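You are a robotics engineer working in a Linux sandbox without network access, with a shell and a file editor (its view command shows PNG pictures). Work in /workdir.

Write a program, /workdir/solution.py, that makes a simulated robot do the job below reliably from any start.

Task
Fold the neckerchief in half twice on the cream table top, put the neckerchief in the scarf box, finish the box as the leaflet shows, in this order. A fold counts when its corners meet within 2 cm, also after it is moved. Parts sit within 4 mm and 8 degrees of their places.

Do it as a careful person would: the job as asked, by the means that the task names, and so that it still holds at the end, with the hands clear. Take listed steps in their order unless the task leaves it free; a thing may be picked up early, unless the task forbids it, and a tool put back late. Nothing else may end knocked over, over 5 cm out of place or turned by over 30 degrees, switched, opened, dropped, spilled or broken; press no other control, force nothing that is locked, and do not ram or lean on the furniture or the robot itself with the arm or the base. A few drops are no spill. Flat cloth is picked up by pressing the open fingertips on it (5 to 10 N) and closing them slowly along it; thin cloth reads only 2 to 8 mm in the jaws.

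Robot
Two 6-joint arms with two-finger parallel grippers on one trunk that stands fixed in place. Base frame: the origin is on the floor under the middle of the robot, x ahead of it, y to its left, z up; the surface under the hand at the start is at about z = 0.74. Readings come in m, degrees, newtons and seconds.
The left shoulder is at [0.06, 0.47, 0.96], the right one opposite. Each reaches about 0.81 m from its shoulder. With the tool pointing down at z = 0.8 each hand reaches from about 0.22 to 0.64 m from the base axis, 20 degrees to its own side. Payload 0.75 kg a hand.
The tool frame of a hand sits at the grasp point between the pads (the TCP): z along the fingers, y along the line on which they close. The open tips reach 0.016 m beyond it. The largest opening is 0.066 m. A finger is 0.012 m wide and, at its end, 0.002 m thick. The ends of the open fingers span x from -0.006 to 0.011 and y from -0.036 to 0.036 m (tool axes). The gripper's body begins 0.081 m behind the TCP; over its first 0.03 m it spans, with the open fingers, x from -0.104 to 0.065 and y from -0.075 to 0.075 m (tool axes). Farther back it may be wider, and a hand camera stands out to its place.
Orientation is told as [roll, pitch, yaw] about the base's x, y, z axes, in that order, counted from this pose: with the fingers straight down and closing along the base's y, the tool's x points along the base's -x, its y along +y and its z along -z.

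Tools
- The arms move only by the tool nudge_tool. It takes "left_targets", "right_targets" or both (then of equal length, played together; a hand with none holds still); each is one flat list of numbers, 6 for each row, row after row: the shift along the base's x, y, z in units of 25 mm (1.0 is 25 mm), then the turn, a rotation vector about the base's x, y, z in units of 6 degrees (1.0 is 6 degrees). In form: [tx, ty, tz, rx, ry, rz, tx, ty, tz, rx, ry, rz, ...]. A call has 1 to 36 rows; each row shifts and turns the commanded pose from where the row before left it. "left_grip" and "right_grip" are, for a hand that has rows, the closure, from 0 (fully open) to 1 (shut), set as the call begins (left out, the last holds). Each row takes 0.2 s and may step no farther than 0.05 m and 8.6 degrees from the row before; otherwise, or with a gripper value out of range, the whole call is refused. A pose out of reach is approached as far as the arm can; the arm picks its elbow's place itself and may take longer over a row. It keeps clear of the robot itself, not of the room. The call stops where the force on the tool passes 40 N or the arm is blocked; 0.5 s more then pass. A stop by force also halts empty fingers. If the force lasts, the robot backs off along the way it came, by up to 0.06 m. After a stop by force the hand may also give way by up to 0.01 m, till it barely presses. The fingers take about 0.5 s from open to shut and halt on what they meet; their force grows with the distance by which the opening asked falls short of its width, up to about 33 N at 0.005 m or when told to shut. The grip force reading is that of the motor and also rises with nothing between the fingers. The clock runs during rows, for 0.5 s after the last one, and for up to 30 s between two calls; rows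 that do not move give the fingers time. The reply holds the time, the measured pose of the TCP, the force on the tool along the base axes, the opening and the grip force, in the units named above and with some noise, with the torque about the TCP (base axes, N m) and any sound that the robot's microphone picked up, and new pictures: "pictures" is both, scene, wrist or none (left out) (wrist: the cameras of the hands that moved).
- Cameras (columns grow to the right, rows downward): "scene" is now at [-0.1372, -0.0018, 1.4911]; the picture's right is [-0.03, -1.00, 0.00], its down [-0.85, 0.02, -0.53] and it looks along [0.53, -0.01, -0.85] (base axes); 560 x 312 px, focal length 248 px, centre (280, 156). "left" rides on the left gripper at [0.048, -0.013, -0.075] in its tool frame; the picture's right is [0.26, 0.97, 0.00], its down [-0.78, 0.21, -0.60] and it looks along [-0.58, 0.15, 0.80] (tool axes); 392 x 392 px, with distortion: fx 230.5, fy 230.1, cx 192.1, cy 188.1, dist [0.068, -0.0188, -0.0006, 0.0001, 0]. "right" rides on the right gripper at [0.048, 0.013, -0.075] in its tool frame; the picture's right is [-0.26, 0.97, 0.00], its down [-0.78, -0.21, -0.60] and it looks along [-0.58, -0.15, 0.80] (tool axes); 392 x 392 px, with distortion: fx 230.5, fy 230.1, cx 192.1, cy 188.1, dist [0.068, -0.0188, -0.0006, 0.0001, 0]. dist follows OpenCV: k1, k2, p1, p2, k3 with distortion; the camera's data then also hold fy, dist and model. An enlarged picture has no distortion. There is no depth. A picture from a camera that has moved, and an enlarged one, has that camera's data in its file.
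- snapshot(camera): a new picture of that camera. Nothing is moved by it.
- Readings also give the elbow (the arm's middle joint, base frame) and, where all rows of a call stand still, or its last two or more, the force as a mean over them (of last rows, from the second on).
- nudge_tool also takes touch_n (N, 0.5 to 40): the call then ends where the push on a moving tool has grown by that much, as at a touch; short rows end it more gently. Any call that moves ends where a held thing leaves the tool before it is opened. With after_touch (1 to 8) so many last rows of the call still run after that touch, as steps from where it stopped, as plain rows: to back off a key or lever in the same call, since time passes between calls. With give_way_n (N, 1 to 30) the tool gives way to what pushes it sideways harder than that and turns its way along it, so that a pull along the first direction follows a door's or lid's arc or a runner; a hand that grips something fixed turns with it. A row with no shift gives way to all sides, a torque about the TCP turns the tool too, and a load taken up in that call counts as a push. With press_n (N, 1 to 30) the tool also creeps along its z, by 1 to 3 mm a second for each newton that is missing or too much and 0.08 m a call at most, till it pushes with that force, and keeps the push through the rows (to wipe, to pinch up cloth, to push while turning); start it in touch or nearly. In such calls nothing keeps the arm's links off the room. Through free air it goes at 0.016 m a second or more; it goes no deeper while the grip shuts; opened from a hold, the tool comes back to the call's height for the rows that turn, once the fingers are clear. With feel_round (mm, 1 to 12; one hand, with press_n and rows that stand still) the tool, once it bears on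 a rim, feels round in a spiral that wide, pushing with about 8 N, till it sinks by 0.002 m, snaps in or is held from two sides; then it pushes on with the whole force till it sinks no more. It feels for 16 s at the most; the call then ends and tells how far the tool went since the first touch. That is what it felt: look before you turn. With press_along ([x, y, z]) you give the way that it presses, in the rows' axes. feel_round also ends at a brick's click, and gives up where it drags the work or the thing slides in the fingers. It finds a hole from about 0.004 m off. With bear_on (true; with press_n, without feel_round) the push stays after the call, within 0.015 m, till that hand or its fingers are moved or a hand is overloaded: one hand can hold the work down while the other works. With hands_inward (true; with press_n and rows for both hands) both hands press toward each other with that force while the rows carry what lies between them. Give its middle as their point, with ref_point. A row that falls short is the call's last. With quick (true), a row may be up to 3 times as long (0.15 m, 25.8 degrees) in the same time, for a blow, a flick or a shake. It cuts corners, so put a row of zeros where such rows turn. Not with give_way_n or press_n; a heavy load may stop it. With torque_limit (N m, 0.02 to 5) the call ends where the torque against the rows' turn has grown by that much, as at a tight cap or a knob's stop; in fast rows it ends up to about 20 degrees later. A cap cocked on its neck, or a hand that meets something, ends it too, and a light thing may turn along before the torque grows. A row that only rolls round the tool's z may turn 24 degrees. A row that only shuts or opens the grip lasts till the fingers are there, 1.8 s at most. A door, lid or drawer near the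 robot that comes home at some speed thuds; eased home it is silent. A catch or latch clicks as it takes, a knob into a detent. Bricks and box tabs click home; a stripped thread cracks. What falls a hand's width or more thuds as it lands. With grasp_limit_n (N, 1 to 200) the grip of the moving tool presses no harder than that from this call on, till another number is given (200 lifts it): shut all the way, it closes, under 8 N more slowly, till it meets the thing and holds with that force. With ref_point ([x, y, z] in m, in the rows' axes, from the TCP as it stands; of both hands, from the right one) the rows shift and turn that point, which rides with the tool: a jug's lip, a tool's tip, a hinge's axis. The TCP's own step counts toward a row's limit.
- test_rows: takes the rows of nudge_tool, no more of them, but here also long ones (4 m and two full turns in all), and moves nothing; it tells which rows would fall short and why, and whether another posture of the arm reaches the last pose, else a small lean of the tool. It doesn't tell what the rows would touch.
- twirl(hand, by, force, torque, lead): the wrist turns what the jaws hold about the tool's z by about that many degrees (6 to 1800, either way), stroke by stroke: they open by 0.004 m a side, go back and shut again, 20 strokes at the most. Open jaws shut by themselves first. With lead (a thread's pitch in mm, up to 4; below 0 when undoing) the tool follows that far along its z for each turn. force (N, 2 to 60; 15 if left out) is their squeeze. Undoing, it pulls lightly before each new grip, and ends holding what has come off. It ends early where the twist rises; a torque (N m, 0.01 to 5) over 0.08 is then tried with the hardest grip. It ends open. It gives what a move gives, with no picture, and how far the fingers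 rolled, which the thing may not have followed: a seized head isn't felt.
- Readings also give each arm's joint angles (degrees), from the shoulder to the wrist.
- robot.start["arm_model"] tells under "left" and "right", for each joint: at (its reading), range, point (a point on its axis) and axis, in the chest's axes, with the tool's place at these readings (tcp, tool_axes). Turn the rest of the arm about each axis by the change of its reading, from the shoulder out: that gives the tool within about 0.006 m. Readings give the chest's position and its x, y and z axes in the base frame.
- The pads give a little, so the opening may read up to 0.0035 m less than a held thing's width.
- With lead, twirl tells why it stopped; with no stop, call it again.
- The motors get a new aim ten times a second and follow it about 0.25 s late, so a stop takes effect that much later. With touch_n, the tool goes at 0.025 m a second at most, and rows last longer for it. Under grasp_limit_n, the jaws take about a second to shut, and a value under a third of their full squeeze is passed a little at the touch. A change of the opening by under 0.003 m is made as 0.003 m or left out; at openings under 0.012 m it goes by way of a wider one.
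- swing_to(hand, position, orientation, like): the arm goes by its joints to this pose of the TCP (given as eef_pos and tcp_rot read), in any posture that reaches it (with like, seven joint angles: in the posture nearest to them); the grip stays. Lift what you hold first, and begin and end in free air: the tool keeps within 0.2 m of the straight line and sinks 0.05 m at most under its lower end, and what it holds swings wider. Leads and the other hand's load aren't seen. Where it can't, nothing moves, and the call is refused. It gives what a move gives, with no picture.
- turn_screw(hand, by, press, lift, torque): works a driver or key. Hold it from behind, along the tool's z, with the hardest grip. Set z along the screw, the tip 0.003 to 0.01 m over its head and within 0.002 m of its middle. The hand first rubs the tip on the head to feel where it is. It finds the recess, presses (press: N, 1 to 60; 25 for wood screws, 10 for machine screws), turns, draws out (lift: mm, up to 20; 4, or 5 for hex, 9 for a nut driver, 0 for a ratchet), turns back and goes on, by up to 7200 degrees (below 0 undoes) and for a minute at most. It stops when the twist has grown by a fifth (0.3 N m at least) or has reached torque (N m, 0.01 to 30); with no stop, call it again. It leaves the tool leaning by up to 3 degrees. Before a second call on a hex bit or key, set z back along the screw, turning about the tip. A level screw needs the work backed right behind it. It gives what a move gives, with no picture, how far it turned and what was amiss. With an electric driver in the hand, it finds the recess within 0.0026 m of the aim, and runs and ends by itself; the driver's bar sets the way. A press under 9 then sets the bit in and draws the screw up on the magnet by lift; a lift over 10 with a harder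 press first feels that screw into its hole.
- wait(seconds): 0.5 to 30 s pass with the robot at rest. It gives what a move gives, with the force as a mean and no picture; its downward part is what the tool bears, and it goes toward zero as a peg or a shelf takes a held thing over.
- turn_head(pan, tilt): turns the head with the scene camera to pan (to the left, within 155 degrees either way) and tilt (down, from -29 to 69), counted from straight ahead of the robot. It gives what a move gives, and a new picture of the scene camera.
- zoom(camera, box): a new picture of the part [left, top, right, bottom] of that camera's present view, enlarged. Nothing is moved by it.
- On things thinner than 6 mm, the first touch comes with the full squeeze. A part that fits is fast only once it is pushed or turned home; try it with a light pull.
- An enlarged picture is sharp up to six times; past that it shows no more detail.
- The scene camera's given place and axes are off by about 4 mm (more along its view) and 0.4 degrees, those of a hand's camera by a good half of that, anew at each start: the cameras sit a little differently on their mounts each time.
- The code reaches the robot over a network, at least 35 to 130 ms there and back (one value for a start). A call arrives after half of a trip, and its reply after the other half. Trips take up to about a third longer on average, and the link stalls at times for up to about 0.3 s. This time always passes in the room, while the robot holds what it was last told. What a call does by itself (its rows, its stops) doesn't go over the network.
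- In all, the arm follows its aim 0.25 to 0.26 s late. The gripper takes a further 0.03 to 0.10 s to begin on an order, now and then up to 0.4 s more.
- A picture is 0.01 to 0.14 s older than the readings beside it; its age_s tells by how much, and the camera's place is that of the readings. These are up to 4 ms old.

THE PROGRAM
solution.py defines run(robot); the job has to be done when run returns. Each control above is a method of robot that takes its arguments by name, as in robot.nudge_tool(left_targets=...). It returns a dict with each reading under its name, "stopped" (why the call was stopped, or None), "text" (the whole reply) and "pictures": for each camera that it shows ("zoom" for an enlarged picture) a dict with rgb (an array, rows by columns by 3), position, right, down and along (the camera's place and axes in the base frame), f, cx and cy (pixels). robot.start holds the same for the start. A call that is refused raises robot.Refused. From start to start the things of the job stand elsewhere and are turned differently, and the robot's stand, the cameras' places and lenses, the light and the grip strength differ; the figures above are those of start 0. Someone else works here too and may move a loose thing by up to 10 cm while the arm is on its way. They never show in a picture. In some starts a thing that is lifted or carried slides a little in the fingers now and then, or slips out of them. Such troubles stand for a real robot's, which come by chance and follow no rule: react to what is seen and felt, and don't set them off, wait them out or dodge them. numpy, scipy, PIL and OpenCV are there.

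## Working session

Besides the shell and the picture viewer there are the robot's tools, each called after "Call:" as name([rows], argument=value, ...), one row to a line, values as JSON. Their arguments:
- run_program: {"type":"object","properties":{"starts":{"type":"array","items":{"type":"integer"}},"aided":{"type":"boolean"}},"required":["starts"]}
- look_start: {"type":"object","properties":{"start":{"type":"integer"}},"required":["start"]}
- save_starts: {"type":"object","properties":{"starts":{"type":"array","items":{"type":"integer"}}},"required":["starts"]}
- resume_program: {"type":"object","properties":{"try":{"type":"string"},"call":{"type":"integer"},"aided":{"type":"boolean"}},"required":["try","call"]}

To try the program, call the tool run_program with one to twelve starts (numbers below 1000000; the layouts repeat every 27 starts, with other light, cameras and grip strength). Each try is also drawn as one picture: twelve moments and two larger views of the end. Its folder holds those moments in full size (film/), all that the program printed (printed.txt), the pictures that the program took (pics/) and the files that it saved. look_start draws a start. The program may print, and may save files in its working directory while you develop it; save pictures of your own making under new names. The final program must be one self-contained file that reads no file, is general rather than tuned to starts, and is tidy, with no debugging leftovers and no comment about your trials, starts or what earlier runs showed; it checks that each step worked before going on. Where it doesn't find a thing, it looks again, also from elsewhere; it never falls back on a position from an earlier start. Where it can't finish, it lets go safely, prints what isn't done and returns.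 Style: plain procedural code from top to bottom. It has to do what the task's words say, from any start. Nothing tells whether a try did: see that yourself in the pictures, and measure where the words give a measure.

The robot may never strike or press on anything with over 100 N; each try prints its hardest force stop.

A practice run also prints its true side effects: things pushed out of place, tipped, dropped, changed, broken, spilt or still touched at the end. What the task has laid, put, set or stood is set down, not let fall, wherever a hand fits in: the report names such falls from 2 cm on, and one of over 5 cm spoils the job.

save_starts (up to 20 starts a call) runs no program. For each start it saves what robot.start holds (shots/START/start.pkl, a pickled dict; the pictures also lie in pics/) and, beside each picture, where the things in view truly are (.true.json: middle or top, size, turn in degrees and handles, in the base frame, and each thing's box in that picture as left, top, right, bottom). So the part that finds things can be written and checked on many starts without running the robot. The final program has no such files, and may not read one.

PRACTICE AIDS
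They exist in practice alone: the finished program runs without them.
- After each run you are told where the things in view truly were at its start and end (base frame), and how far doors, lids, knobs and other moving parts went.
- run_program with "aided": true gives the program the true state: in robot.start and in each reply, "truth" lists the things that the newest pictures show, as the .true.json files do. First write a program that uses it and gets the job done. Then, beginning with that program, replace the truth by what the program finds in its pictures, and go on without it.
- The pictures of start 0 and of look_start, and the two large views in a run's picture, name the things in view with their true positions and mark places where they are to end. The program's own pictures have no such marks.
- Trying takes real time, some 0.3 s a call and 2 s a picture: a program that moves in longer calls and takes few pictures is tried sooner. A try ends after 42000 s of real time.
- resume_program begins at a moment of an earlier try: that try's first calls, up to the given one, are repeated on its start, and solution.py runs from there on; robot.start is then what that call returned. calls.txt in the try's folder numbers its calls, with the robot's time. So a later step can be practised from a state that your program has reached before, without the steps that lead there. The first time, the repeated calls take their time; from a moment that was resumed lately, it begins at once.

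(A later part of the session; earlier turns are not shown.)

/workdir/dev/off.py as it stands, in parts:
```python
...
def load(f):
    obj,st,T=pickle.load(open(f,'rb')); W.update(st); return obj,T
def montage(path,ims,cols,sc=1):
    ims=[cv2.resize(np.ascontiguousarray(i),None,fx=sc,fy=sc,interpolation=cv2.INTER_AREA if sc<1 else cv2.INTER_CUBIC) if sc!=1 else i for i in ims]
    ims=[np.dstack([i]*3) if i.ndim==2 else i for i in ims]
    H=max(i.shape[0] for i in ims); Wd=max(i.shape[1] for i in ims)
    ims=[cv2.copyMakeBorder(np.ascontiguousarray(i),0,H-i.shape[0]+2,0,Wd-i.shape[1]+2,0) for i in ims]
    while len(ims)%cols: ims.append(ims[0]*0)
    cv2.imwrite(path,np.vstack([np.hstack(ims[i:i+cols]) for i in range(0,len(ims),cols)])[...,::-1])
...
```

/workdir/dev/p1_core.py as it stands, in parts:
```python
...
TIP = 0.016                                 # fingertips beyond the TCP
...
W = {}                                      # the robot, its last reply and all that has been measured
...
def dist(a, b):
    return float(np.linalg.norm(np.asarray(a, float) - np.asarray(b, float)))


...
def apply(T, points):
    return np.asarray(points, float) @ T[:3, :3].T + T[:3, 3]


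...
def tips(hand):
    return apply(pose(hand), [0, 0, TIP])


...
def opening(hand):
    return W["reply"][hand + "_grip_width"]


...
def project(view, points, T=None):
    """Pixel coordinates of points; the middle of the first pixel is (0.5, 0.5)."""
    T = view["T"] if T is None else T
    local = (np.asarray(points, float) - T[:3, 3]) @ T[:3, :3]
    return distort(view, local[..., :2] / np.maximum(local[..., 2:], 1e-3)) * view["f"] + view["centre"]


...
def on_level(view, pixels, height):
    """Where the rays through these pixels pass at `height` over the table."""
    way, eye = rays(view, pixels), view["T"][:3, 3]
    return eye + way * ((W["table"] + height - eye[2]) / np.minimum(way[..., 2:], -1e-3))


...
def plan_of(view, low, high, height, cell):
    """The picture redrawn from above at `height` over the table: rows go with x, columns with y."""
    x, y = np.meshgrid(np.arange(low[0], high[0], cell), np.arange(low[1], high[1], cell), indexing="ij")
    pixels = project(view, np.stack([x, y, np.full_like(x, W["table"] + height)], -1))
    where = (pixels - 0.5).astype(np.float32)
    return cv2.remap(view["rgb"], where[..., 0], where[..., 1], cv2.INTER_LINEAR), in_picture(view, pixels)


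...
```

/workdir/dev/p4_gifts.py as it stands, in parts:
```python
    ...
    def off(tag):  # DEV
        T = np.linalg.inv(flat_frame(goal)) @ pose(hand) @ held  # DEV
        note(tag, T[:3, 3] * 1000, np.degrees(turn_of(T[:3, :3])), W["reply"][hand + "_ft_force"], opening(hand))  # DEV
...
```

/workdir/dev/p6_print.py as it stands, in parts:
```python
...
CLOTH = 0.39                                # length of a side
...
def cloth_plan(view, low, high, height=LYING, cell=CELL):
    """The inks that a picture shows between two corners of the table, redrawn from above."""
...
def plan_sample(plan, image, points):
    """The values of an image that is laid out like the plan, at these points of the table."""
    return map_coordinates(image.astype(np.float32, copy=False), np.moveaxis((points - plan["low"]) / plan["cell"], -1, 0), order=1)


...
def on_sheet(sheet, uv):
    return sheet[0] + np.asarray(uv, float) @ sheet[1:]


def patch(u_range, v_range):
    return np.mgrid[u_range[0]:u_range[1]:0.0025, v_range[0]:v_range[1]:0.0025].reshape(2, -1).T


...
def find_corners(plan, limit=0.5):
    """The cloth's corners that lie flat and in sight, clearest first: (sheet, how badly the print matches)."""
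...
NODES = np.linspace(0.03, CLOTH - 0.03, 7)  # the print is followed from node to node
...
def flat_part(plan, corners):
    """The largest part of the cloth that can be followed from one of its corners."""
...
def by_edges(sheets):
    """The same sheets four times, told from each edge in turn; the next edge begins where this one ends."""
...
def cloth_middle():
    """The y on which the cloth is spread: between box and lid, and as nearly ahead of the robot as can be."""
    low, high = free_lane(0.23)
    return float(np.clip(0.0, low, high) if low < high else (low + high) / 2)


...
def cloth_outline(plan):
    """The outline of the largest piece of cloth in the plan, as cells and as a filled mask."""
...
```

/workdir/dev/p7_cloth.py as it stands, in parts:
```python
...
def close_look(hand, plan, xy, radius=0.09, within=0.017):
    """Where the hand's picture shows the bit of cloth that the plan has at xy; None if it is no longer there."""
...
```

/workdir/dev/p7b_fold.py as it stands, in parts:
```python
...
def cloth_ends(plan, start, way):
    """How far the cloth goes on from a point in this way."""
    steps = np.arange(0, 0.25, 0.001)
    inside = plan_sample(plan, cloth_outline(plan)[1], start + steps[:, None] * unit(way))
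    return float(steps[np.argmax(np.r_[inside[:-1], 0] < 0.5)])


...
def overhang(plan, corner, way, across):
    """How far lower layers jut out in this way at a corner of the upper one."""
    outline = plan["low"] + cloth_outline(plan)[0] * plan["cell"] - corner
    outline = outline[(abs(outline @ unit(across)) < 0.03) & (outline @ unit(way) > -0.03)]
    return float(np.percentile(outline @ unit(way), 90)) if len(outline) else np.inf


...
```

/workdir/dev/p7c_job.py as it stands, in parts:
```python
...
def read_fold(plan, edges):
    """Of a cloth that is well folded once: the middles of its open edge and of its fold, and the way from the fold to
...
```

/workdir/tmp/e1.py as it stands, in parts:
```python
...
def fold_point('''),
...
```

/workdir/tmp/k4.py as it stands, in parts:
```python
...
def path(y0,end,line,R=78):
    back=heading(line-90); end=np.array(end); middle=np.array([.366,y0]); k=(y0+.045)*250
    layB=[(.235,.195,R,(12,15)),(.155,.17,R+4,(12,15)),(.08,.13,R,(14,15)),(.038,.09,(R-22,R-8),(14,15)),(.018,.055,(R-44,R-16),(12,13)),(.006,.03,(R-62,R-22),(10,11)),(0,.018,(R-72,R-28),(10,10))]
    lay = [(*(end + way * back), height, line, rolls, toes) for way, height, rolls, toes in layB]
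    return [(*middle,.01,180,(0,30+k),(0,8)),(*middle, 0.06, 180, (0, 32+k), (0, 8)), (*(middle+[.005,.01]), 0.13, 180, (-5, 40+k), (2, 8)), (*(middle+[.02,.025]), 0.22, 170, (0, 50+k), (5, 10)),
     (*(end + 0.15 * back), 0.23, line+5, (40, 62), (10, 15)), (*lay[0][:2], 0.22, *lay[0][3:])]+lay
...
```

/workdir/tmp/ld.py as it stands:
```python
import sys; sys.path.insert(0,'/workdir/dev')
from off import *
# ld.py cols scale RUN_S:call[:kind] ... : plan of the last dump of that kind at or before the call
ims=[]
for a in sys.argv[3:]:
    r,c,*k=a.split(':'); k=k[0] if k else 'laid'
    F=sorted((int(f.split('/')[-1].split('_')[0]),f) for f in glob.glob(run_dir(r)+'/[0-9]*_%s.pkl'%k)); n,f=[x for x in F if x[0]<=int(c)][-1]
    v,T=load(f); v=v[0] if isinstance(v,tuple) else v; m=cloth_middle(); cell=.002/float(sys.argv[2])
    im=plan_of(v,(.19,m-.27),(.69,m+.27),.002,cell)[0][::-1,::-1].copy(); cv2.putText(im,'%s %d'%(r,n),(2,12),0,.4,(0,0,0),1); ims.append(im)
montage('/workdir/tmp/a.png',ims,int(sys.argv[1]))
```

View /workdir/tmp/b.png

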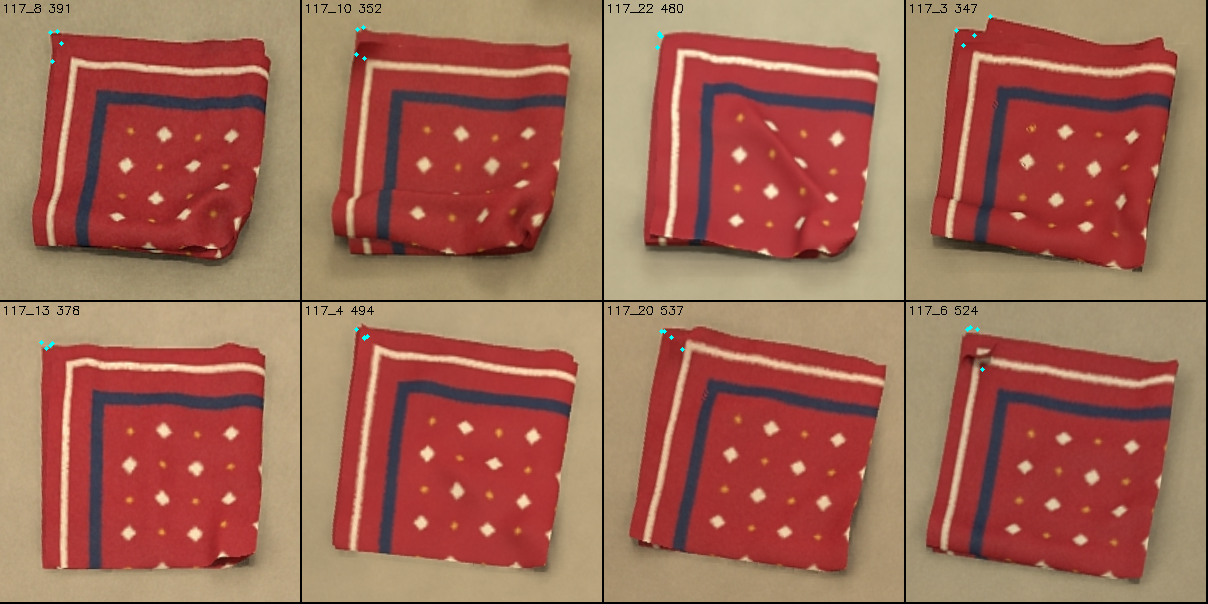

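View /workdir/tmp/a.png

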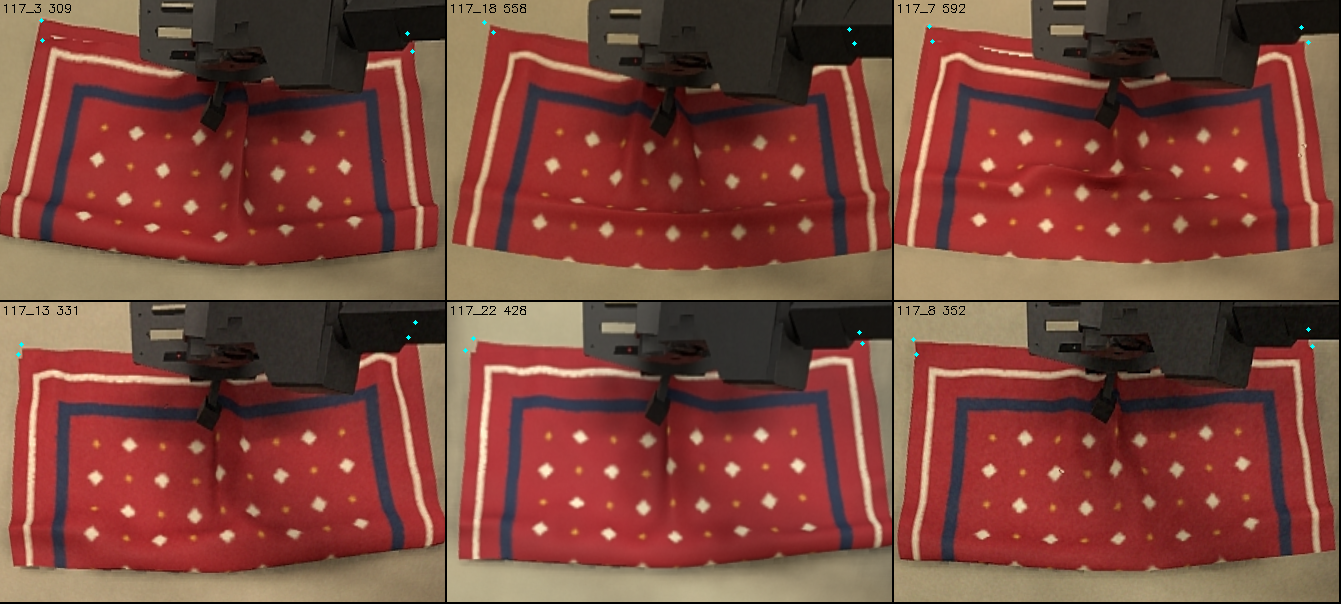

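```bash
cd /workdir; cat > tmp/f4.py <<'EOF'
import sys; sys.path.insert(0,'/workdir/dev')
from off import *
np.set_printoptions(precision=1)
for d in sorted(glob.glob('/workdir/runs/%s_start*'%sys.argv[1]),key=lambda d:int(d.split('start')[1])):
    F=sorted((int(f.split('/')[-1].split('_')[0]),f) for f in glob.glob(d+'/[0-9]*.pkl'))
    for k,(n,f) in enumerate(F):
        if not f.endswith('drawn.pkl'): continue
        s=[g for m,g in F[:k] if g.endswith('state.pkl')][-1]; p=[g for m,g in F[:k] if g.endswith('step.pkl')][-1]
        C0=np.array(load(s)[1]['neckerchief']['own_corners']); C1=np.array(load(f)[1]['neckerchief']['own_corners']); t1=tips('right'); w=opening('right')
        (v,xy,out),T=load(p); side=np.array([-out[1],out[0]]); Cp=np.array(T['neckerchief']['own_corners'])
        o=np.argsort(-C0[:,1]); dy=(C1-Cp)[o,:2]@side*1000
        plan=cloth_plan(v,xy-.06,xy+.06,cell=.001); res=[]
        for sg in(1,-1):
            kk=apply(v['tool'],[.0095,sg*(v['opening']/2+.001),TIP]); a=(kk[:2]-xy)@out; b=(kk[:2]-xy)@side
            st=np.arange(-.03,.03,.0005); P=xy+st[:,None,None]*out+(b-sg*.005+np.linspace(-.003,.003,7))[:,None]*side
            ink=plan_sample(plan,plan['ink'],P).mean(1); red=plan_sample(plan,plan['red'],P).mean(1)
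            m=(st<0)*np.clip(ink-.4,0,1); top=(m@st)/m.sum()+.0172; low=st[red>.5].max()
            res.append('top %4.1f tip %4.1f low %4.1f z %.1f'%(top*1000,a*1000,low*1000,(kk[2]-W['table'])*1000))
        mid=apply(v['tool'],[.0095,0,TIP])
        print(d.split('start')[1],n,'dy',dy,'lat %.1f (true %.1f)'%((mid[:2]-xy)@side*1000,(mid[:2]-Cp[:,:2].mean(0))@side*1000),' | '.join(res),'move',(t1-apply(v['tool'],[0,0,TIP]))*1000,'w',w,'shift %.1f'%((Cp-C0)[:,:2].mean(0)@out*1000))
EOF
python3 tmp/f4.py 117
```

```text
0 271 dy [-18.3 -15.3  20.7  17.7] lat 0.1 (true 1.9) top  4.3 tip  3.8 low  8.0 z 3.6 | top  7.2 tip  4.0 low  7.0 z 3.1 move [1.6 2.8 0.2] w 0.002 shift 4.3
3 309 dy [-32.2 -27.3  28.6  25.6] lat 0.6 (true -3.4) top  2.8 tip  5.6 low 10.0 z 1.3 | top  3.8 tip  5.9 low 11.0 z 1.1 move [1.7 3.  0.3] w 0.002 shift 4.7
3 484 dy [-19.  -18.   25.9  23. ] lat 0.6 (true 1.9) top  8.5 tip  6.9 low 10.5 z 2.1 | top  7.4 tip  7.1 low 11.0 z 1.9 move [2.1 2.3 0. ] w 0.0028 shift 6.8
4 456 dy [-15.7 -17.   17.2  18.2] lat 0.1 (true -0.2) top  6.9 tip  4.3 low  5.5 z 1.7 | top  4.5 tip  4.3 low  6.0 z 1.2 move [ 2.1  1.2 -0.3] w 0.0019 shift 5.6
6 349 dy [-29.4 -25.3  25.   20. ] lat 0.1 (true 6.3) top  3.2 tip  3.1 low  6.0 z 4.6 | top  3.5 tip  3.0 low  5.0 z 4.4 move [ 2.6  2.1 -0.3] w 0.0018 shift 2.0
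6 469 dy [-18.4 -15.4  24.6  21.6] lat 1.8 (true 8.6) top  4.7 tip  6.9 low 15.5 z 4.6 | top  6.7 tip  6.9 low 11.0 z 4.3 move [2.6 2.4 0.1] w 0.0014 shift 4.3
7 305 dy [ -3.4 -14.   30.3  35.7] lat 0.6 (true -3.3) top  7.8 tip  5.4 low 13.0 z 2.4 | top  7.7 tip  5.6 low 13.5 z 2.2 move [ 1.6  2.1 -0.1] w 0.0018 shift 6.5
7 592 dy [-30.3 -23.2  27.8  24.8] lat -1.3 (true -2.3) top  5.3 tip  7.6 low 12.5 z 2.1 | top  5.0 tip  7.5 low 12.5 z 1.8 move [ 1.5  2.6 -0.1] w 0.0016 shift 4.0
8 352 dy [-18.3 -14.3  22.6  18.7] lat 0.7 (true -0.2) top  3.5 tip  3.3 low  5.0 z 2.8 | top  2.0 tip  3.5 low  4.5 z 2.5 move [1.8 3.  0.1] w 0.0021 shift 1.5
8 518 dy [-15.3 -13.   22.3  25.4] lat -0.6 (true -3.6) top  7.7 tip  5.8 low 15.5 z 3.4 | top  9.9 tip  6.1 low 14.5 z 3.2 move [1.7 3.8 0.3] w 0.0024 shift 5.8
10 307 dy [-15.9 -13.9  15.1  14.1] lat 1.5 (true 1.7) top  1.4 tip  4.4 low  5.5 z 0.8 | top  2.9 tip  4.7 low  5.5 z 0.5 move [ 1.4  2.2 -0.1] w 0.0024 shift 6.5
13 331 dy [-15.7 -16.8  22.1  24.1] lat 0.6 (true 2.6) top  1.7 tip  3.7 low  7.5 z 1.4 | top  3.1 tip  3.9 low  8.0 z 1.3 move [ 2.1  1.  -0.2] w 0.0033 shift 2.5
18 558 dy [-33.2 -33.1  27.5  24.5] lat -2.1 (true -10.9) top  6.3 tip  5.5 low 14.0 z 2.5 | top  3.7 tip  5.7 low 16.0 z 2.4 move [ 2.   1.4 -0. ] w 0.002 shift 4.2
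20 499 dy [-21.1 -18.1  16.9  19.9] lat -1.5 (true -1.5) top  1.1 tip  3.1 low  4.0 z 1.1 | top  1.5 tip  3.1 low  3.0 z 1.1 move [ 3.   1.3 -0.3] w 0.0021 shift 2.2
22 428 dy [-10.9 -11.9  22.1  26.1] lat 1.6 (true 1.3) top  2.3 tip  2.9 low  7.5 z 1.4 | top  5.3 tip  3.1 low  7.5 z 1.2 move [1.9 2.3 0. ] w 0.0025 shift 2.5
```

```bash
cd /workdir; awk '/STEP first_fold/{p=1} /laidB/{p=0} p' runs/117_start18/log.txt | cut -c1-150 | grep -v "MARK\|bar \|haul\|quick\|down" | head -50; grep -h " middle " runs/117_start*/log.txt | cut -c1-80 | awk '{$1="";$2="";$3="";print}' | tr -s ' ' | tr '\n' ' ' | sed 's/\(\.[0-9]\)[0-9]*/\1/g'
```

```text
826 #464 STEP first_fold
835 #465 close look left [-2.091  1.324] 0.12
835 #465 close look right [-1.109  0.193] 0.09
846 #474 pressed [array([ 1.379, -1.169, -0.279]), array([4.103, 4.337, 2.055])]
856 #483 pressed [array([0.587, 1.084, 1.953])]
877 #506 pressed [array([3.19 , 2.685, 2.211])]
883 #507 pinched [('left', 0.0044), ('right', 0.0024)]
884 #508 lifted [0.002, 0.002]
892 #511 hangA [ 0.604 -0.24   0.765  0.612  0.151  0.767  0.613  0.154  0.748  0.591 -0.233  0.748] 0.13
896 #514 laidA [ 0.431 -0.238  0.745  0.433  0.151  0.744  0.444  0.159  0.742  0.444 -0.237  0.741] 0.48
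896 #514 laidA MEET [(14, 2, 1), (14, 3, 0)] max 397
905 #524 NODES 2 21
905 #525 STATE [ 0.43  -0.237  0.745  0.433  0.152  0.744  0.444  0.159  0.742  0.443 -0.236  0.741] 0.51
905 #525 STATE MEET [(13, 2, 1), (14, 3, 0)] max 396
905 #525 ONCE [11.67  -0.541 14.378]
905 #525 ONCE [ 3.56   7.108 11.038]
905 #525 middle [ 0.    -1.787 -2.266 -2.64 ]
905 #525 STEP second_fold
915 #526 close look right [ 0.093 -0.316] 0.02
925 #535 pressed [array([3.654, 3.941, 7.325])]
925 #536 step 14.50000000000003 [-2.58   2.504]
934 #545 pressed [array([1.087, 1.84 , 7.053])]
934 #546 step 14.00000000000003 [-3.089 -1.703]
944 #555 pressed [array([1.256, 0.032, 7.254])]
944 #556 step 14.50000000000003 [-0.407 -2.101]
950 #557 pinched [('right', 0.002)]
950 #559 drawn [ 0.461 -0.208  0.745  0.471  0.117  0.744  0.48   0.125  0.743  0.474 -0.204  0.741] 0.47
950 #559 drawn MEET [(12, 2, 1), (14, 3, 0)] max 334
959 #562 close look left [11.091  1.184] 0.19
974 #578 pressed [array([ 1.741, -3.527, -0.292])]
983 #587 pressed [array([ 1.725, -0.93 , -0.613])]
989 #588 pinched [('left', 0.002)]
989 #588 length 0.17027384026084505
1001 #594 hangB [ 0.581 -0.037  0.773  0.625 -0.031  0.785  0.629 -0.033  0.777  0.598 -0.041  0.782] 0.08
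 [ 0. 0.6 0.3 -0.1 1.7 -3.9]  [ 0. 0.9 -0.2 -0.0 5.1 3.2]  [ 0. -0.3 -0.4 -2.5 0.1]  [0. 3.8]  [ 0. -1.0 -1.4 -0.8 0.2 1.8]  [ 0. -0.5 -0.1 -2.2 3.4]  [ 0. -1.5 -1.5 -1.3 -4.7 0.4]  [ 0. 0.0 -0.2 -0.3 0.3 5.7]  [ 0. -0.2 0.4 -0.4 0.6]  [ 0. -2.0 -0.5 -1.7 -8.9 0.7]  [ 0. -1.6 -2.0 -0.2 -4.0]  [ 0. -1.7 -2.2 -2.6 ]  [ 0. 0.1 0.1 0.7 -4.6 -0.0]  [ 0. -6.2 -6.8 -7.1 -2.8 1.0]  [ 0. 0.6 1.1 0.5 -3.0 -1.4]  [0. 1.5 1.8 2.2 8.1]  [ 0. -0.5 -0.3 -2.6 3.0]  [ 0. 0.5 0.7 0.5 -2.6 -1.3]  [0. 0.0 1.2 1.1 4.4 6.8]  [ 0. -3.0 -2.7 -5.3 -1.3]  [ 0. 0.7 0.2 0.7 -4.0 -6.4]  [ 0. -0.0 0.0 -0.2 9.3 -0.0]  [ 0. 0.2 0.6 -2.5 3.4]  [ 0. -1.2 -1.8 -0.8 -2.4]  [ 0. -1.5 -2.6 -4.1 -1.1 0.5]  [ 0. 2.0 1.2 -1.2 2.1]  [ 0. -0.4 0.5 2.7 -3.9 0.6]  [ 0. 0.9 0.7 -1.4 -0.6 7.9]  [ 0. -0.7 1.4]  [ 0. -0.1 -0.0 0.8 -5.8 -1.1]  [0. 2.1 1.3 2.1 2.3]  [ 0. -0.7 -1.6 -0.5 1.0 -6.6]  [ 0. -2.4 -0.5 -2.0 3.8 3.7]  [0. 1.3 1.4 0.0 2.5]  [ 0. -0.3 0.0 0.0 1.0 -1.9]  [ 0. -4.4 12.3 0.6]  [ 0. -0.6 -0.4 0.0 -5.1 1.8]  [0. 3.4 4.0 3.7 2.0]  [ 0. -2.6 -2.6 -4.5 -2.6 -1.9]  [0. 1.7 2.5 3.2 4.4 0.3]  [ 0. 1.3 1.5 -0.6 4.3]  [ 0. -0.8 -0.4 -1.2 -2.7 0.9]  [ 0. -0.3 -0.9 -0.4 -1.7 7.9]  [ 0. 0.7 0.8 -0.4 4.1 ]  [ 0. -0.9 -1.3 -1.3 -3.0 -6.0]  [ 0. 0.0 -2.4 -0.7 10.3]  [0. 0.5 0.3 0.9 3.7]  [ 0. 0.8 1.7 1.5 -2.5 1.9]  [ 0. 0.2 -0.8 -0.3 0.0 5.4]  [ 0. -0.7 -0.8 -2.4 -3.0]  [ 0. -0.6 -1.8 -2.9 -1.1 -7.3]  [0. 2.1 4.1 6.8]  [ 0. -1.0 -1.4 -3.5 2.0]  [ 0. -7.8 -3.7 -4.8 0.1 -4.6]  [0. 0.1 0.8 0.1 4.7]  [ 0. 0.0 1.4 -2.3 1.9] 
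```

```bash
cd /workdir; cat > tmp/cn.py <<'EOF'
import sys; sys.path.insert(0,'/workdir/dev')
from off import *
# cn.py RUN : T corners in each flat state before F1 and once state after it
def crop(v,p,C,txt,h=.04,cell=.0006):
    m=np.asarray(p[:2]); im=plan_of(v,m-h,m+h,.003,cell)[0][::-1,::-1].copy(); im=np.clip(im.astype(float)*200/np.percentile(im[...,0],90),0,255).astype(np.uint8)
    for c in C:
        g=on_level(v,project(v,c),.003)
        q=(g[:2]-m+h)/cell; cv2.circle(im,(int(im.shape[1]-1-q[1]),int(im.shape[0]-1-q[0])),1,(0,255,255),-1)
    cv2.putText(im,txt,(2,10),0,.35,(0,0,0),1); return im
ims=[]
for d in sorted(glob.glob('/workdir/runs/%s_start*'%sys.argv[1]),key=lambda d:int(d.split('start')[1])):
    s=d.split('start')[1]
    if sys.argv[2:] and s not in sys.argv[2:]: continue
    S=sorted((int(f.split('/')[-1].split('_')[0]),f) for f in glob.glob(d+'/[0-9]*_state.pkl'))
    for l in open(d+'/log.txt'):
        if 'STEP first_fold' in l:
            n=int(l.split()[1][1:]); k=max(i for i,x in enumerate(S) if x[0]<=n)
            if k+1>=len(S): continue
            v0,T0=load(S[k][1]); v1,T1=load(S[k+1][1]); C0,C1=(np.array(T['neckerchief']['own_corners']) for T in(T0,T1))
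            far=np.argsort(-C0[:,0])[:2]; far=far[np.argsort(-C0[far,1])]; near=[k for k in np.argsort(-C0[:,1]) if k not in far]
            for a,b,sg in zip(far,near,(1,-1)):
                ims.append(crop(v0,C0[a]-[.015,.015*sg,0],C0,'%s:%d z%d'%(s,n,C0[a,2]*1000-740)))
                ims.append(crop(v1,C1[b]-[.025,.02*sg,0],C1,'%d z%d'%(dist(C1[a],C1[b])*1000,C1[a,2]*1000-740)))
montage('/workdir/tmp/a.png',ims,8)
EOF
python3 tmp/cn.py 117 0 3 4 5 6 8 10 20
```

```text
(no output)
```

View /workdir/tmp/a.png

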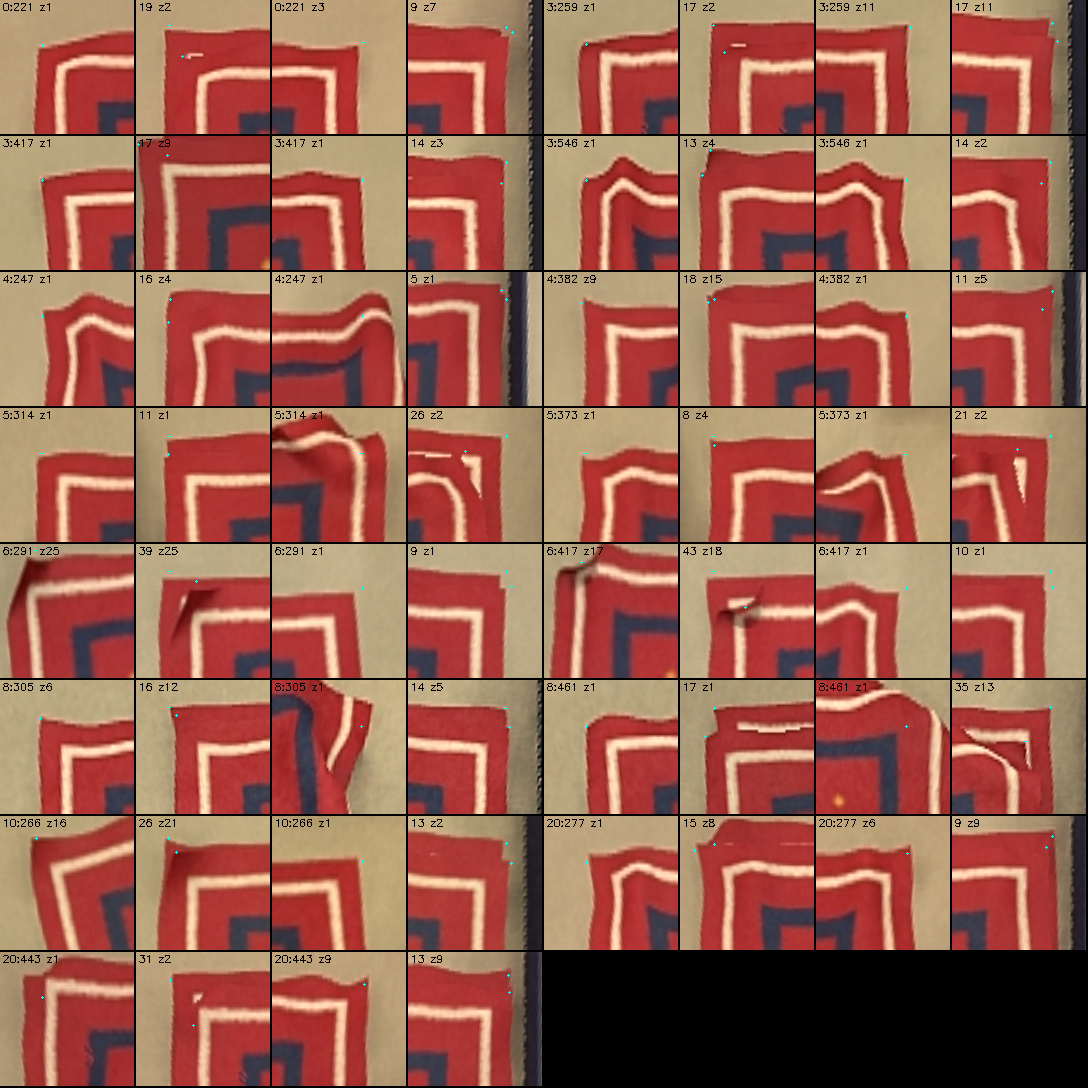

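```bash
cd /workdir
cat > tmp/f5.py <<'EOF'
import sys; sys.path.insert(0,'/workdir/dev')
import off
from off import *
off.note=lambda *a: None
np.set_printoptions(precision=1)
for d in sorted(glob.glob('/workdir/runs/%s_start*'%sys.argv[1]),key=lambda d:int(d.split('start')[1])):
    F=sorted((int(f.split('/')[-1].split('_')[0]),f) for f in glob.glob(d+'/[0-9]*.pkl'))
    for k,(n,f) in enumerate(F):
        if not f.endswith('drawn.pkl'): continue
        ns,s=[(m,g) for m,g in F[:k] if g.endswith('state.pkl')][-1]; P=[g for m,g in F[:k] if g.endswith('step.pkl') and m>ns]
        v0,T=load(s); C0=np.array(T['neckerchief']['own_corners']); m=cloth_middle()
        plan=cloth_plan(v0,np.array([.2,m-.3]),np.array([.68,m+.3])); plan['view']=v0
        edges=by_edges(flat_part(plan,[sh for sh,_ in find_corners(plan,.4)])); rim,spine,out=read_fold(plan,edges); side=np.array([-out[1],out[0]])
        e=[e for e in edges if (3,0) in e and (0,0) in e and (6,0) in e][0]
        tm=C0[:,:2].mean(0)
        est=[rim]+[(on_sheet(e[0,j],(.0172,NODES[j]))+on_sheet(e[6,j],(CLOTH-.0172,NODES[j])))/2 for j in (0,1)]
        p=rim-.03*out; est.append(p+side*(cloth_ends(plan,p,side)-cloth_ends(plan,p,-side))/2)
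        txt=''
        for g in P:
            (v,xy,o),T=load(g); Cp=np.array(T['neckerchief']['own_corners']); off.hand_view=lambda h: v
            x2=close_look('right',plan,rim,.05); tip=apply(v['tool'],[.0095,0,TIP])[:2]
            txt+=' | true %s seen %s tip %s'%(np.array([out,side])@(Cp-C0)[:,:2].mean(0)*1000,None if x2 is None else np.array([out,side])@(x2-xy)*1000,None if x2 is None else np.array([out,side])@(tip-x2)*1000)
        print(d.split('start')[1],n,'lat',(np.array(est)-tm)@side*1000,'cl %.1f'%((xy-rim)@side*1000),txt)
EOF
python3 tmp/f5.py 117
```

```text
0 271 lat [2.  2.  3.1 5. ] cl 0.8  | true [0.3 0.7] seen [ 2.6 -0.1] tip [1.5 2.5] | true [4.3 0.9] seen [ 5.  -1.7] tip [-1.1  1.8]
3 309 lat [-1.3 -0.2  0.9  3.2] cl 0.4  | true [2.5 1.8] seen [ 2.  -0.2] tip [2.1 2.6] | true [4.7 3.1] seen [3.2 0.6] tip [ 2.6 -0. ]
3 484 lat [6.8 5.9 5.3 4.3] cl 0.5  | true [2.5 3.2] seen [3.7 0.8] tip [-0.3  1.8] | true [5.3 4.2] seen [ 5.5 -0.3] tip [-3.7 -1.7] | true [6.8 6. ] seen [ 7.9 -2.1] tip [-0.9  2.7]
4 456 lat [1.9 2.4 3.3 1.4] cl 0.3  | true [3.1 2.9] seen [ 2.8 -0.4] tip [1.8 1.5] | true [4.1 2.9] seen [3.3 0.5] tip [-1.5  3. ] | true [5.6 2.6] seen [ 5.7 -0.7] tip [-1.4  0.8]
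6 349 lat [ 5.5  8.2 10.5 10.5] cl 1.7  | true [2.  0.9] seen [ 2.9 -1.6] tip [0.1 1.7]
6 469 lat [6.3 8.4 9.4 9.8] cl 2.7  | true [0.8 0.5] seen [ 1.6 -3.5] tip [0.7 3.2] | true [4.3 2.2] seen [ 5.6 -2.9] tip [1.3 4.7]
7 305 lat [1.2 3.9 4.4 6.2] cl 0.2  | true [1.8 1.9] seen [ 2. -1.] tip [2.5 3.7] | true [4.2 3.1] seen [  4.7 -10.4] tip [-1.1 10.5] | true [6.5 5.2] seen [  8.1 -10.9] tip [-2.6 11.5]
7 592 lat [1.6 0.6 3.6 6.1] cl 0.1  | true [2.5 2. ] seen [ 4.  -4.4] tip [-2.1  7.6] | true [4.  2.7] seen [4.8 0.1] tip [ 2.8 -1.4]
8 352 lat [-0.7  0.   0.9 -0.2] cl 1.2  | true [1.5 1.5] seen [ 2.1 -0.9] tip [1.3 1.6]
8 518 lat [ 2.1  2.6  3.5 -1.4] cl 0.8  | true [3.2 4.3] seen [ 6.3 -7.7] tip [-2.1 10.4] | true [5.8 6. ] seen [ 8.5 -1.8] tip [-2.6  1.2]
10 307 lat [3.2 4.5 5.1 4.7] cl 0.4  | true [6.5 3.3] seen [ 2.2 -1.3] tip [2.4 2.8]
13 331 lat [ 2.6  2.5  2.2 -1.9] cl 0.0  | true [1.5 0.9] seen [1.6 1.5] tip [ 0.1 -3.2] | true [2.5 0.6] seen [ 1.8 -0.3] tip [2.  0.9]
18 558 lat [-6.1 -7.6 -8.3 -4.1] cl -0.3  | true [2.7 3.1] seen [3.1 6.2] tip [ 0.3 -3.7] | true [3.9 2.8] seen [3.5 2.3] tip [-0.6 -4. ] | true [4.2 2.3] seen [3.8 5.2] tip [ 1.8 -7.3]
20 499 lat [-1.  -0.   0.6  2.5] cl 0.7  | true [ 2.2 -0.3] seen [ 0.7 -4.6] tip [2.4 3.1]
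22 428 lat [-0.2 -2.1 -2.6 -4.7] cl 1.2  | true [2.5 1.3] seen [ 2.6 -0.4] tip [0.4 2. ]
```

```bash
cd /workdir; python3 tmp/ld.py 5 0.95 117_4:215 117_10:266 117_10:999 117_18:305 117_5:244 117_18:431 117_5:999 117_13:240 117_7:489 117_22:219 117_22:252:state 117_20:239 117_18:464:state 117_10:403:state 117_8:305; grep -h "SENSE" -B1 runs/117_start{4,10,18,5}/log.txt | cut -c1-140 | sed 's/\(\.[0-9]\)[0-9]*//g'
```

```text
379 #202 taut [242 254  265 278 289 301 314 320 313 ]
379 #202 SENSE left 1 1 0 {'left': 4, 'right': np.float64(1)}
--
707 #369 taut [237 250 260   273 283 297 307 317 319 316]
707 #369 SENSE right 1 1 0 {'right': -2, 'left': np.float64(1)}
--
491 #253 taut [239 252 264  276 289 299 310 319 324 320]
491 #253 SENSE left 1 1 0 {'left': 3, 'right': np.float64(4)}
--
1056 #537 taut [236 250 262 275 287 300 310 318  324 319]
1056 #537 SENSE right 1 1 0 {'right': -0, 'left': np.float64(-2)}
--
503 #290 taut [241 253 265 277 290 300  309 318 321   318]
503 #290 SENSE left 1 1 0 {'left': -1, 'right': np.float64(0)}
--
753 #416 taut [252 262 273 283 292 301 303 301]
753 #416 SENSE right -1 1 0 {'right': 178, 'left': np.float64(-2)}
--
438 #231 taut [248 260 271 280 288 302 303 301]
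438 #231 SENSE left -1 1 0 {'left': -188, 'right': np.float64(6)}
--
579 #301 taut [240 251 263 276 287   299 301  299]
579 #301 SENSE left 1 1 0 {'left': -0, 'right': np.float64(-0)}
--
1111 #567 taut [243 254 265 278 291 300 302 300]
1111 #567 SENSE left 1 1 0 {'left': -3, 'right': np.float64(0)}
```

View /workdir/tmp/a.png

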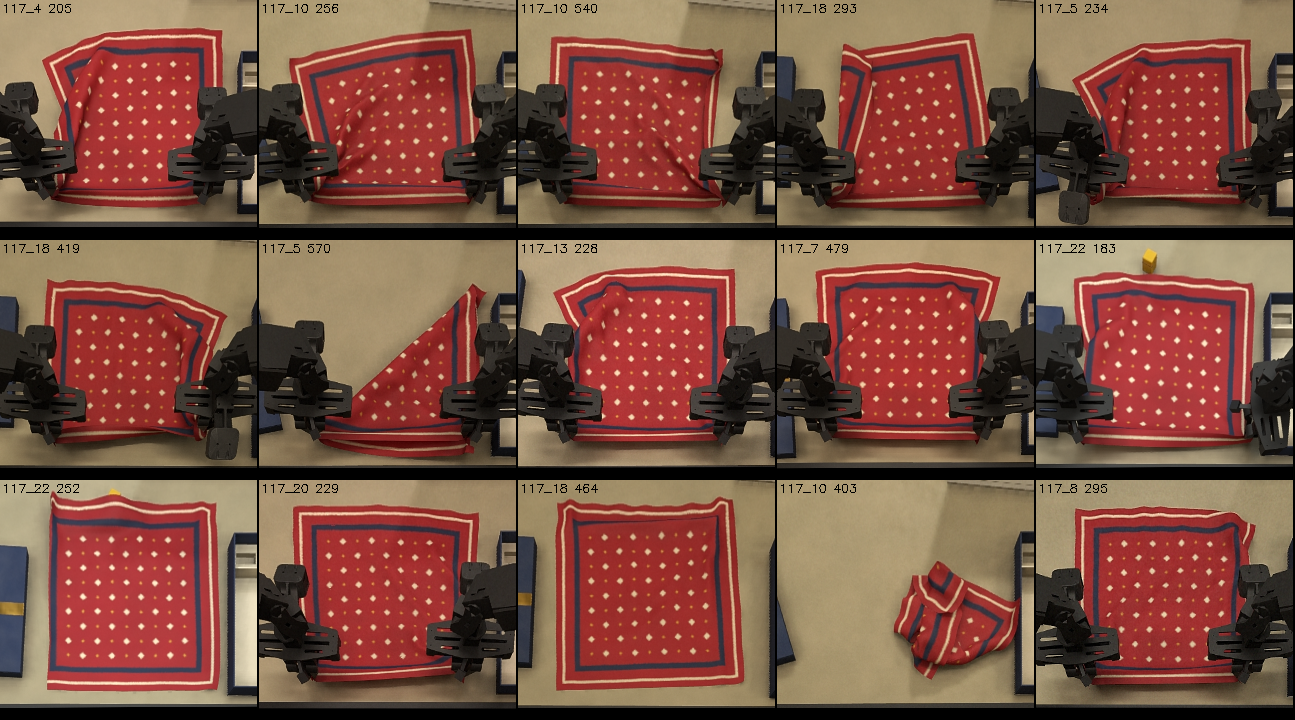

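```bash
cd /workdir; cat > tmp/f6.py <<'EOF'
import sys; sys.path.insert(0,'/workdir/dev')
import off
from off import *
off.note=lambda *a: None
np.set_printoptions(precision=0)
for d in sorted(glob.glob('/workdir/runs/%s_start*'%sys.argv[1]),key=lambda d:int(d.split('start')[1])):
    for n,f in sorted((int(f.split('/')[-1].split('_')[0]),f) for f in glob.glob(d+'/[0-9]*_state.pkl')):
        v0,T=load(f); C=np.array(T['neckerchief']['own_corners']); m=cloth_middle(); dd=sorted(dist(C[i],C[j]) for i in range(4) for j in range(i))
        if not(dd[1]<.05 and dd[-1]>.38): continue
        plan=cloth_plan(v0,np.array([.2,m-.3]),np.array([.68,m+.3])); plan['view']=v0
        edges=by_edges(flat_part(plan,[sh for sh,_ in find_corners(plan,.4)]))
        E=[e for e in edges if (3,0) in e and e[3,0][2][0]<-.9]
        if not E: print(d.split('start')[1],n,'no edge',len(edges[0])); continue
        e=E[0]; txt=''; inner=cv2.erode(cloth_outline(plan)[1],np.ones((5,5)))
        for i,u,side in((0,0,-1),(6,CLOTH,1)):
            node=next((k for k in((i,0),(i,1),(i-side,0)) if k in e),None)
            if node is None: txt+=' | none'; continue
            sh=e[node]; corner,out,aside=on_sheet(sh,(u,0)),-sh[2],side*sh[1]
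            uv=patch((-.015,.045),(-.015,.045)); uv=uv[uv.min(1)<.008]; P=corner-uv@np.array([out,aside])
            wh=plan_sample(plan,plan['ink']*inner,P).max(); k=np.argsort(np.linalg.norm(C[:,:2]-corner,axis=1))[:2]
            txt+=' | %s true %2d white %.2f step %3d shear %3d longer %3d'%(node,dist(*C[k])*1000,wh,overhang(plan,corner,out,aside)*1000,overhang(plan,corner,aside,out)*1000,fold_point(plan,e,i)[1]*1000 if (i,0) in e else 99)
        print('%2s %3d %d'%(d.split('start')[1],n,len(e)),txt)
EOF
python3 tmp/f6.py 117 & python3 tmp/f6.py 111 > tmp/o111.txt; wait; cat tmp/o111.txt
```

```text
 0 248 21  | (0, 0) true  9 white 0.00 step   7 shear   0 longer   8 | (6, 0) true 19 white 0.71 step   8 shear   5 longer  10
 3 286 21  | (0, 0) true 17 white 0.00 step   8 shear  -2 longer  15 | (6, 0) true 17 white 0.36 step   7 shear   3 longer  14
 3 444 21  | (0, 0) true 14 white 0.00 step  10 shear   2 longer  11 | (6, 0) true 17 white 0.00 step   5 shear  -1 longer  12
 3 573 21  | (0, 0) true 14 white 0.00 step   5 shear   5 longer   5 | (6, 0) true 13 white 0.00 step   6 shear  -2 longer  10
 4 290 21  | (0, 0) true  5 white 0.00 step  -4 shear   0 longer  11 | (6, 0) true 16 white 0.00 step   7 shear   2 longer   8
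 4 298 21  | (0, 0) true  5 white 0.00 step  -4 shear   0 longer  11 | (6, 0) true 16 white 0.00 step   7 shear   2 longer   7
 4 416 21  | (0, 0) true 11 white 0.00 step   6 shear   1 longer   8 | (6, 0) true 18 white 0.00 step  11 shear   0 longer  17
 5 341 21  | (0, 0) true 26 white 1.00 step  12 shear  12 longer  13 | (6, 0) true 11 white 0.00 step   6 shear  -3 longer  15
 5 400 20  | (0, 0) true 21 white 1.00 step  13 shear  14 longer  12 | (6, 0) true  8 white 0.00 step   2 shear   0 longer   7
 6 336 21  | (0, 0) true  9 white 0.00 step   6 shear  -1 longer   6 | (6, 0) true 39 white 0.63 step   6 shear   4 longer   9
 6 446 21  | (0, 0) true 10 white 0.00 step   3 shear  -2 longer   5 | (6, 0) true 43 white 0.41 step   2 shear   0 longer   6
 7 265 21  | (0, 0) true 14 white 0.00 step  10 shear   1 longer  16 | (6, 0) true 15 white 0.65 step   5 shear   3 longer  19
 7 568 21  | (0, 0) true 13 white 0.00 step   3 shear  -2 longer   7 | (6, 0) true 14 white 0.02 step   4 shear   9 longer  10
 8 339 21  | (0, 0) true 14 white 0.00 step   6 shear  -1 longer   7 | (6, 0) true 16 white 0.00 step   9 shear   0 longer  14
 8 488 21  | (0, 0) true 35 white 1.00 step  12 shear   6 longer  17 | (6, 0) true 17 white 0.99 step  11 shear  -3 longer  21
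10 293 21  | (0, 0) true 13 white 0.02 step   9 shear   0 longer  17 | (6, 0) true 26 white 0.00 step   4 shear   0 longer   9
13 308 21  | (0, 0) true 16 white 0.04 step   5 shear   5 longer   8 | (6, 0) true  8 white 0.00 step   5 shear  -2 longer   7
18 525 21  | (0, 0) true 13 white 0.92 step  11 shear   0 longer  14 | (6, 0) true 13 white 0.00 step   3 shear   7 longer  11
20 304 18  | (0, 0) true  9 white 0.00 step   4 shear   2 longer   7 | (6, 0) true 15 white 0.07 step  10 shear   0 longer   6
20 486 21  | (0, 0) true 13 white 0.00 step   5 shear  -2 longer  12 | (6, 0) true 31 white 0.91 step   7 shear   1 longer  12
22 408 21  | (0, 0) true 10 white 0.00 step   6 shear   3 longer  14 | (6, 0) true 13 white 0.00 step   5 shear  -1 longer  13
 0 482 21  | (0, 0) true 29 white 0.00 step   5 shear   3 longer   6 | (6, 0) true 11 white 0.00 step   3 shear  -3 longer  24
 1 184 20  | (0, 0) true 16 white 0.76 step  11 shear   9 longer  18 | (6, 0) true 49 white 1.00 step  37 shear  -2 longer  31
 1 520 21  | (0, 0) true 12 white 0.00 step   4 shear  -4 longer   5 | (6, 0) true  9 white 0.00 step   2 shear   0 longer   4
 2 242 21  | (0, 0) true 20 white 0.00 step   8 shear   1 longer  10 | (6, 0) true 11 white 0.00 step   8 shear  -1 longer  13
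 2 412 21  | (0, 0) true 20 white 0.00 step   4 shear   1 longer   5 | (6, 0) true 13 white 0.00 step   2 shear  -2 longer   8
 8 474 21  | (0, 0) true 40 white 0.50 step   7 shear   1 longer   7 | (6, 0) true 15 white 0.00 step   9 shear  -2 longer   9
 9 249 21  | (0, 0) true 11 white 0.00 step   6 shear  -1 longer  11 | (6, 0) true 18 white 0.03 step   8 shear   4 longer   6
11 256 21  | (0, 0) true 20 white 0.12 step  11 shear   6 longer  15 | (6, 0) true 13 white 0.00 step   8 shear  -2 longer  15
20 509 21  | (0, 0) true 23 white 0.00 step   6 shear   2 longer  11 | (6, 0) true 13 white 0.00 step   8 shear  -1 longer  11
23 251 21  | (0, 0) true  8 white 0.00 step   4 shear  -1 longer  16 | (6, 0) true 12 white 0.00 step   5 shear   1 longer   9
```

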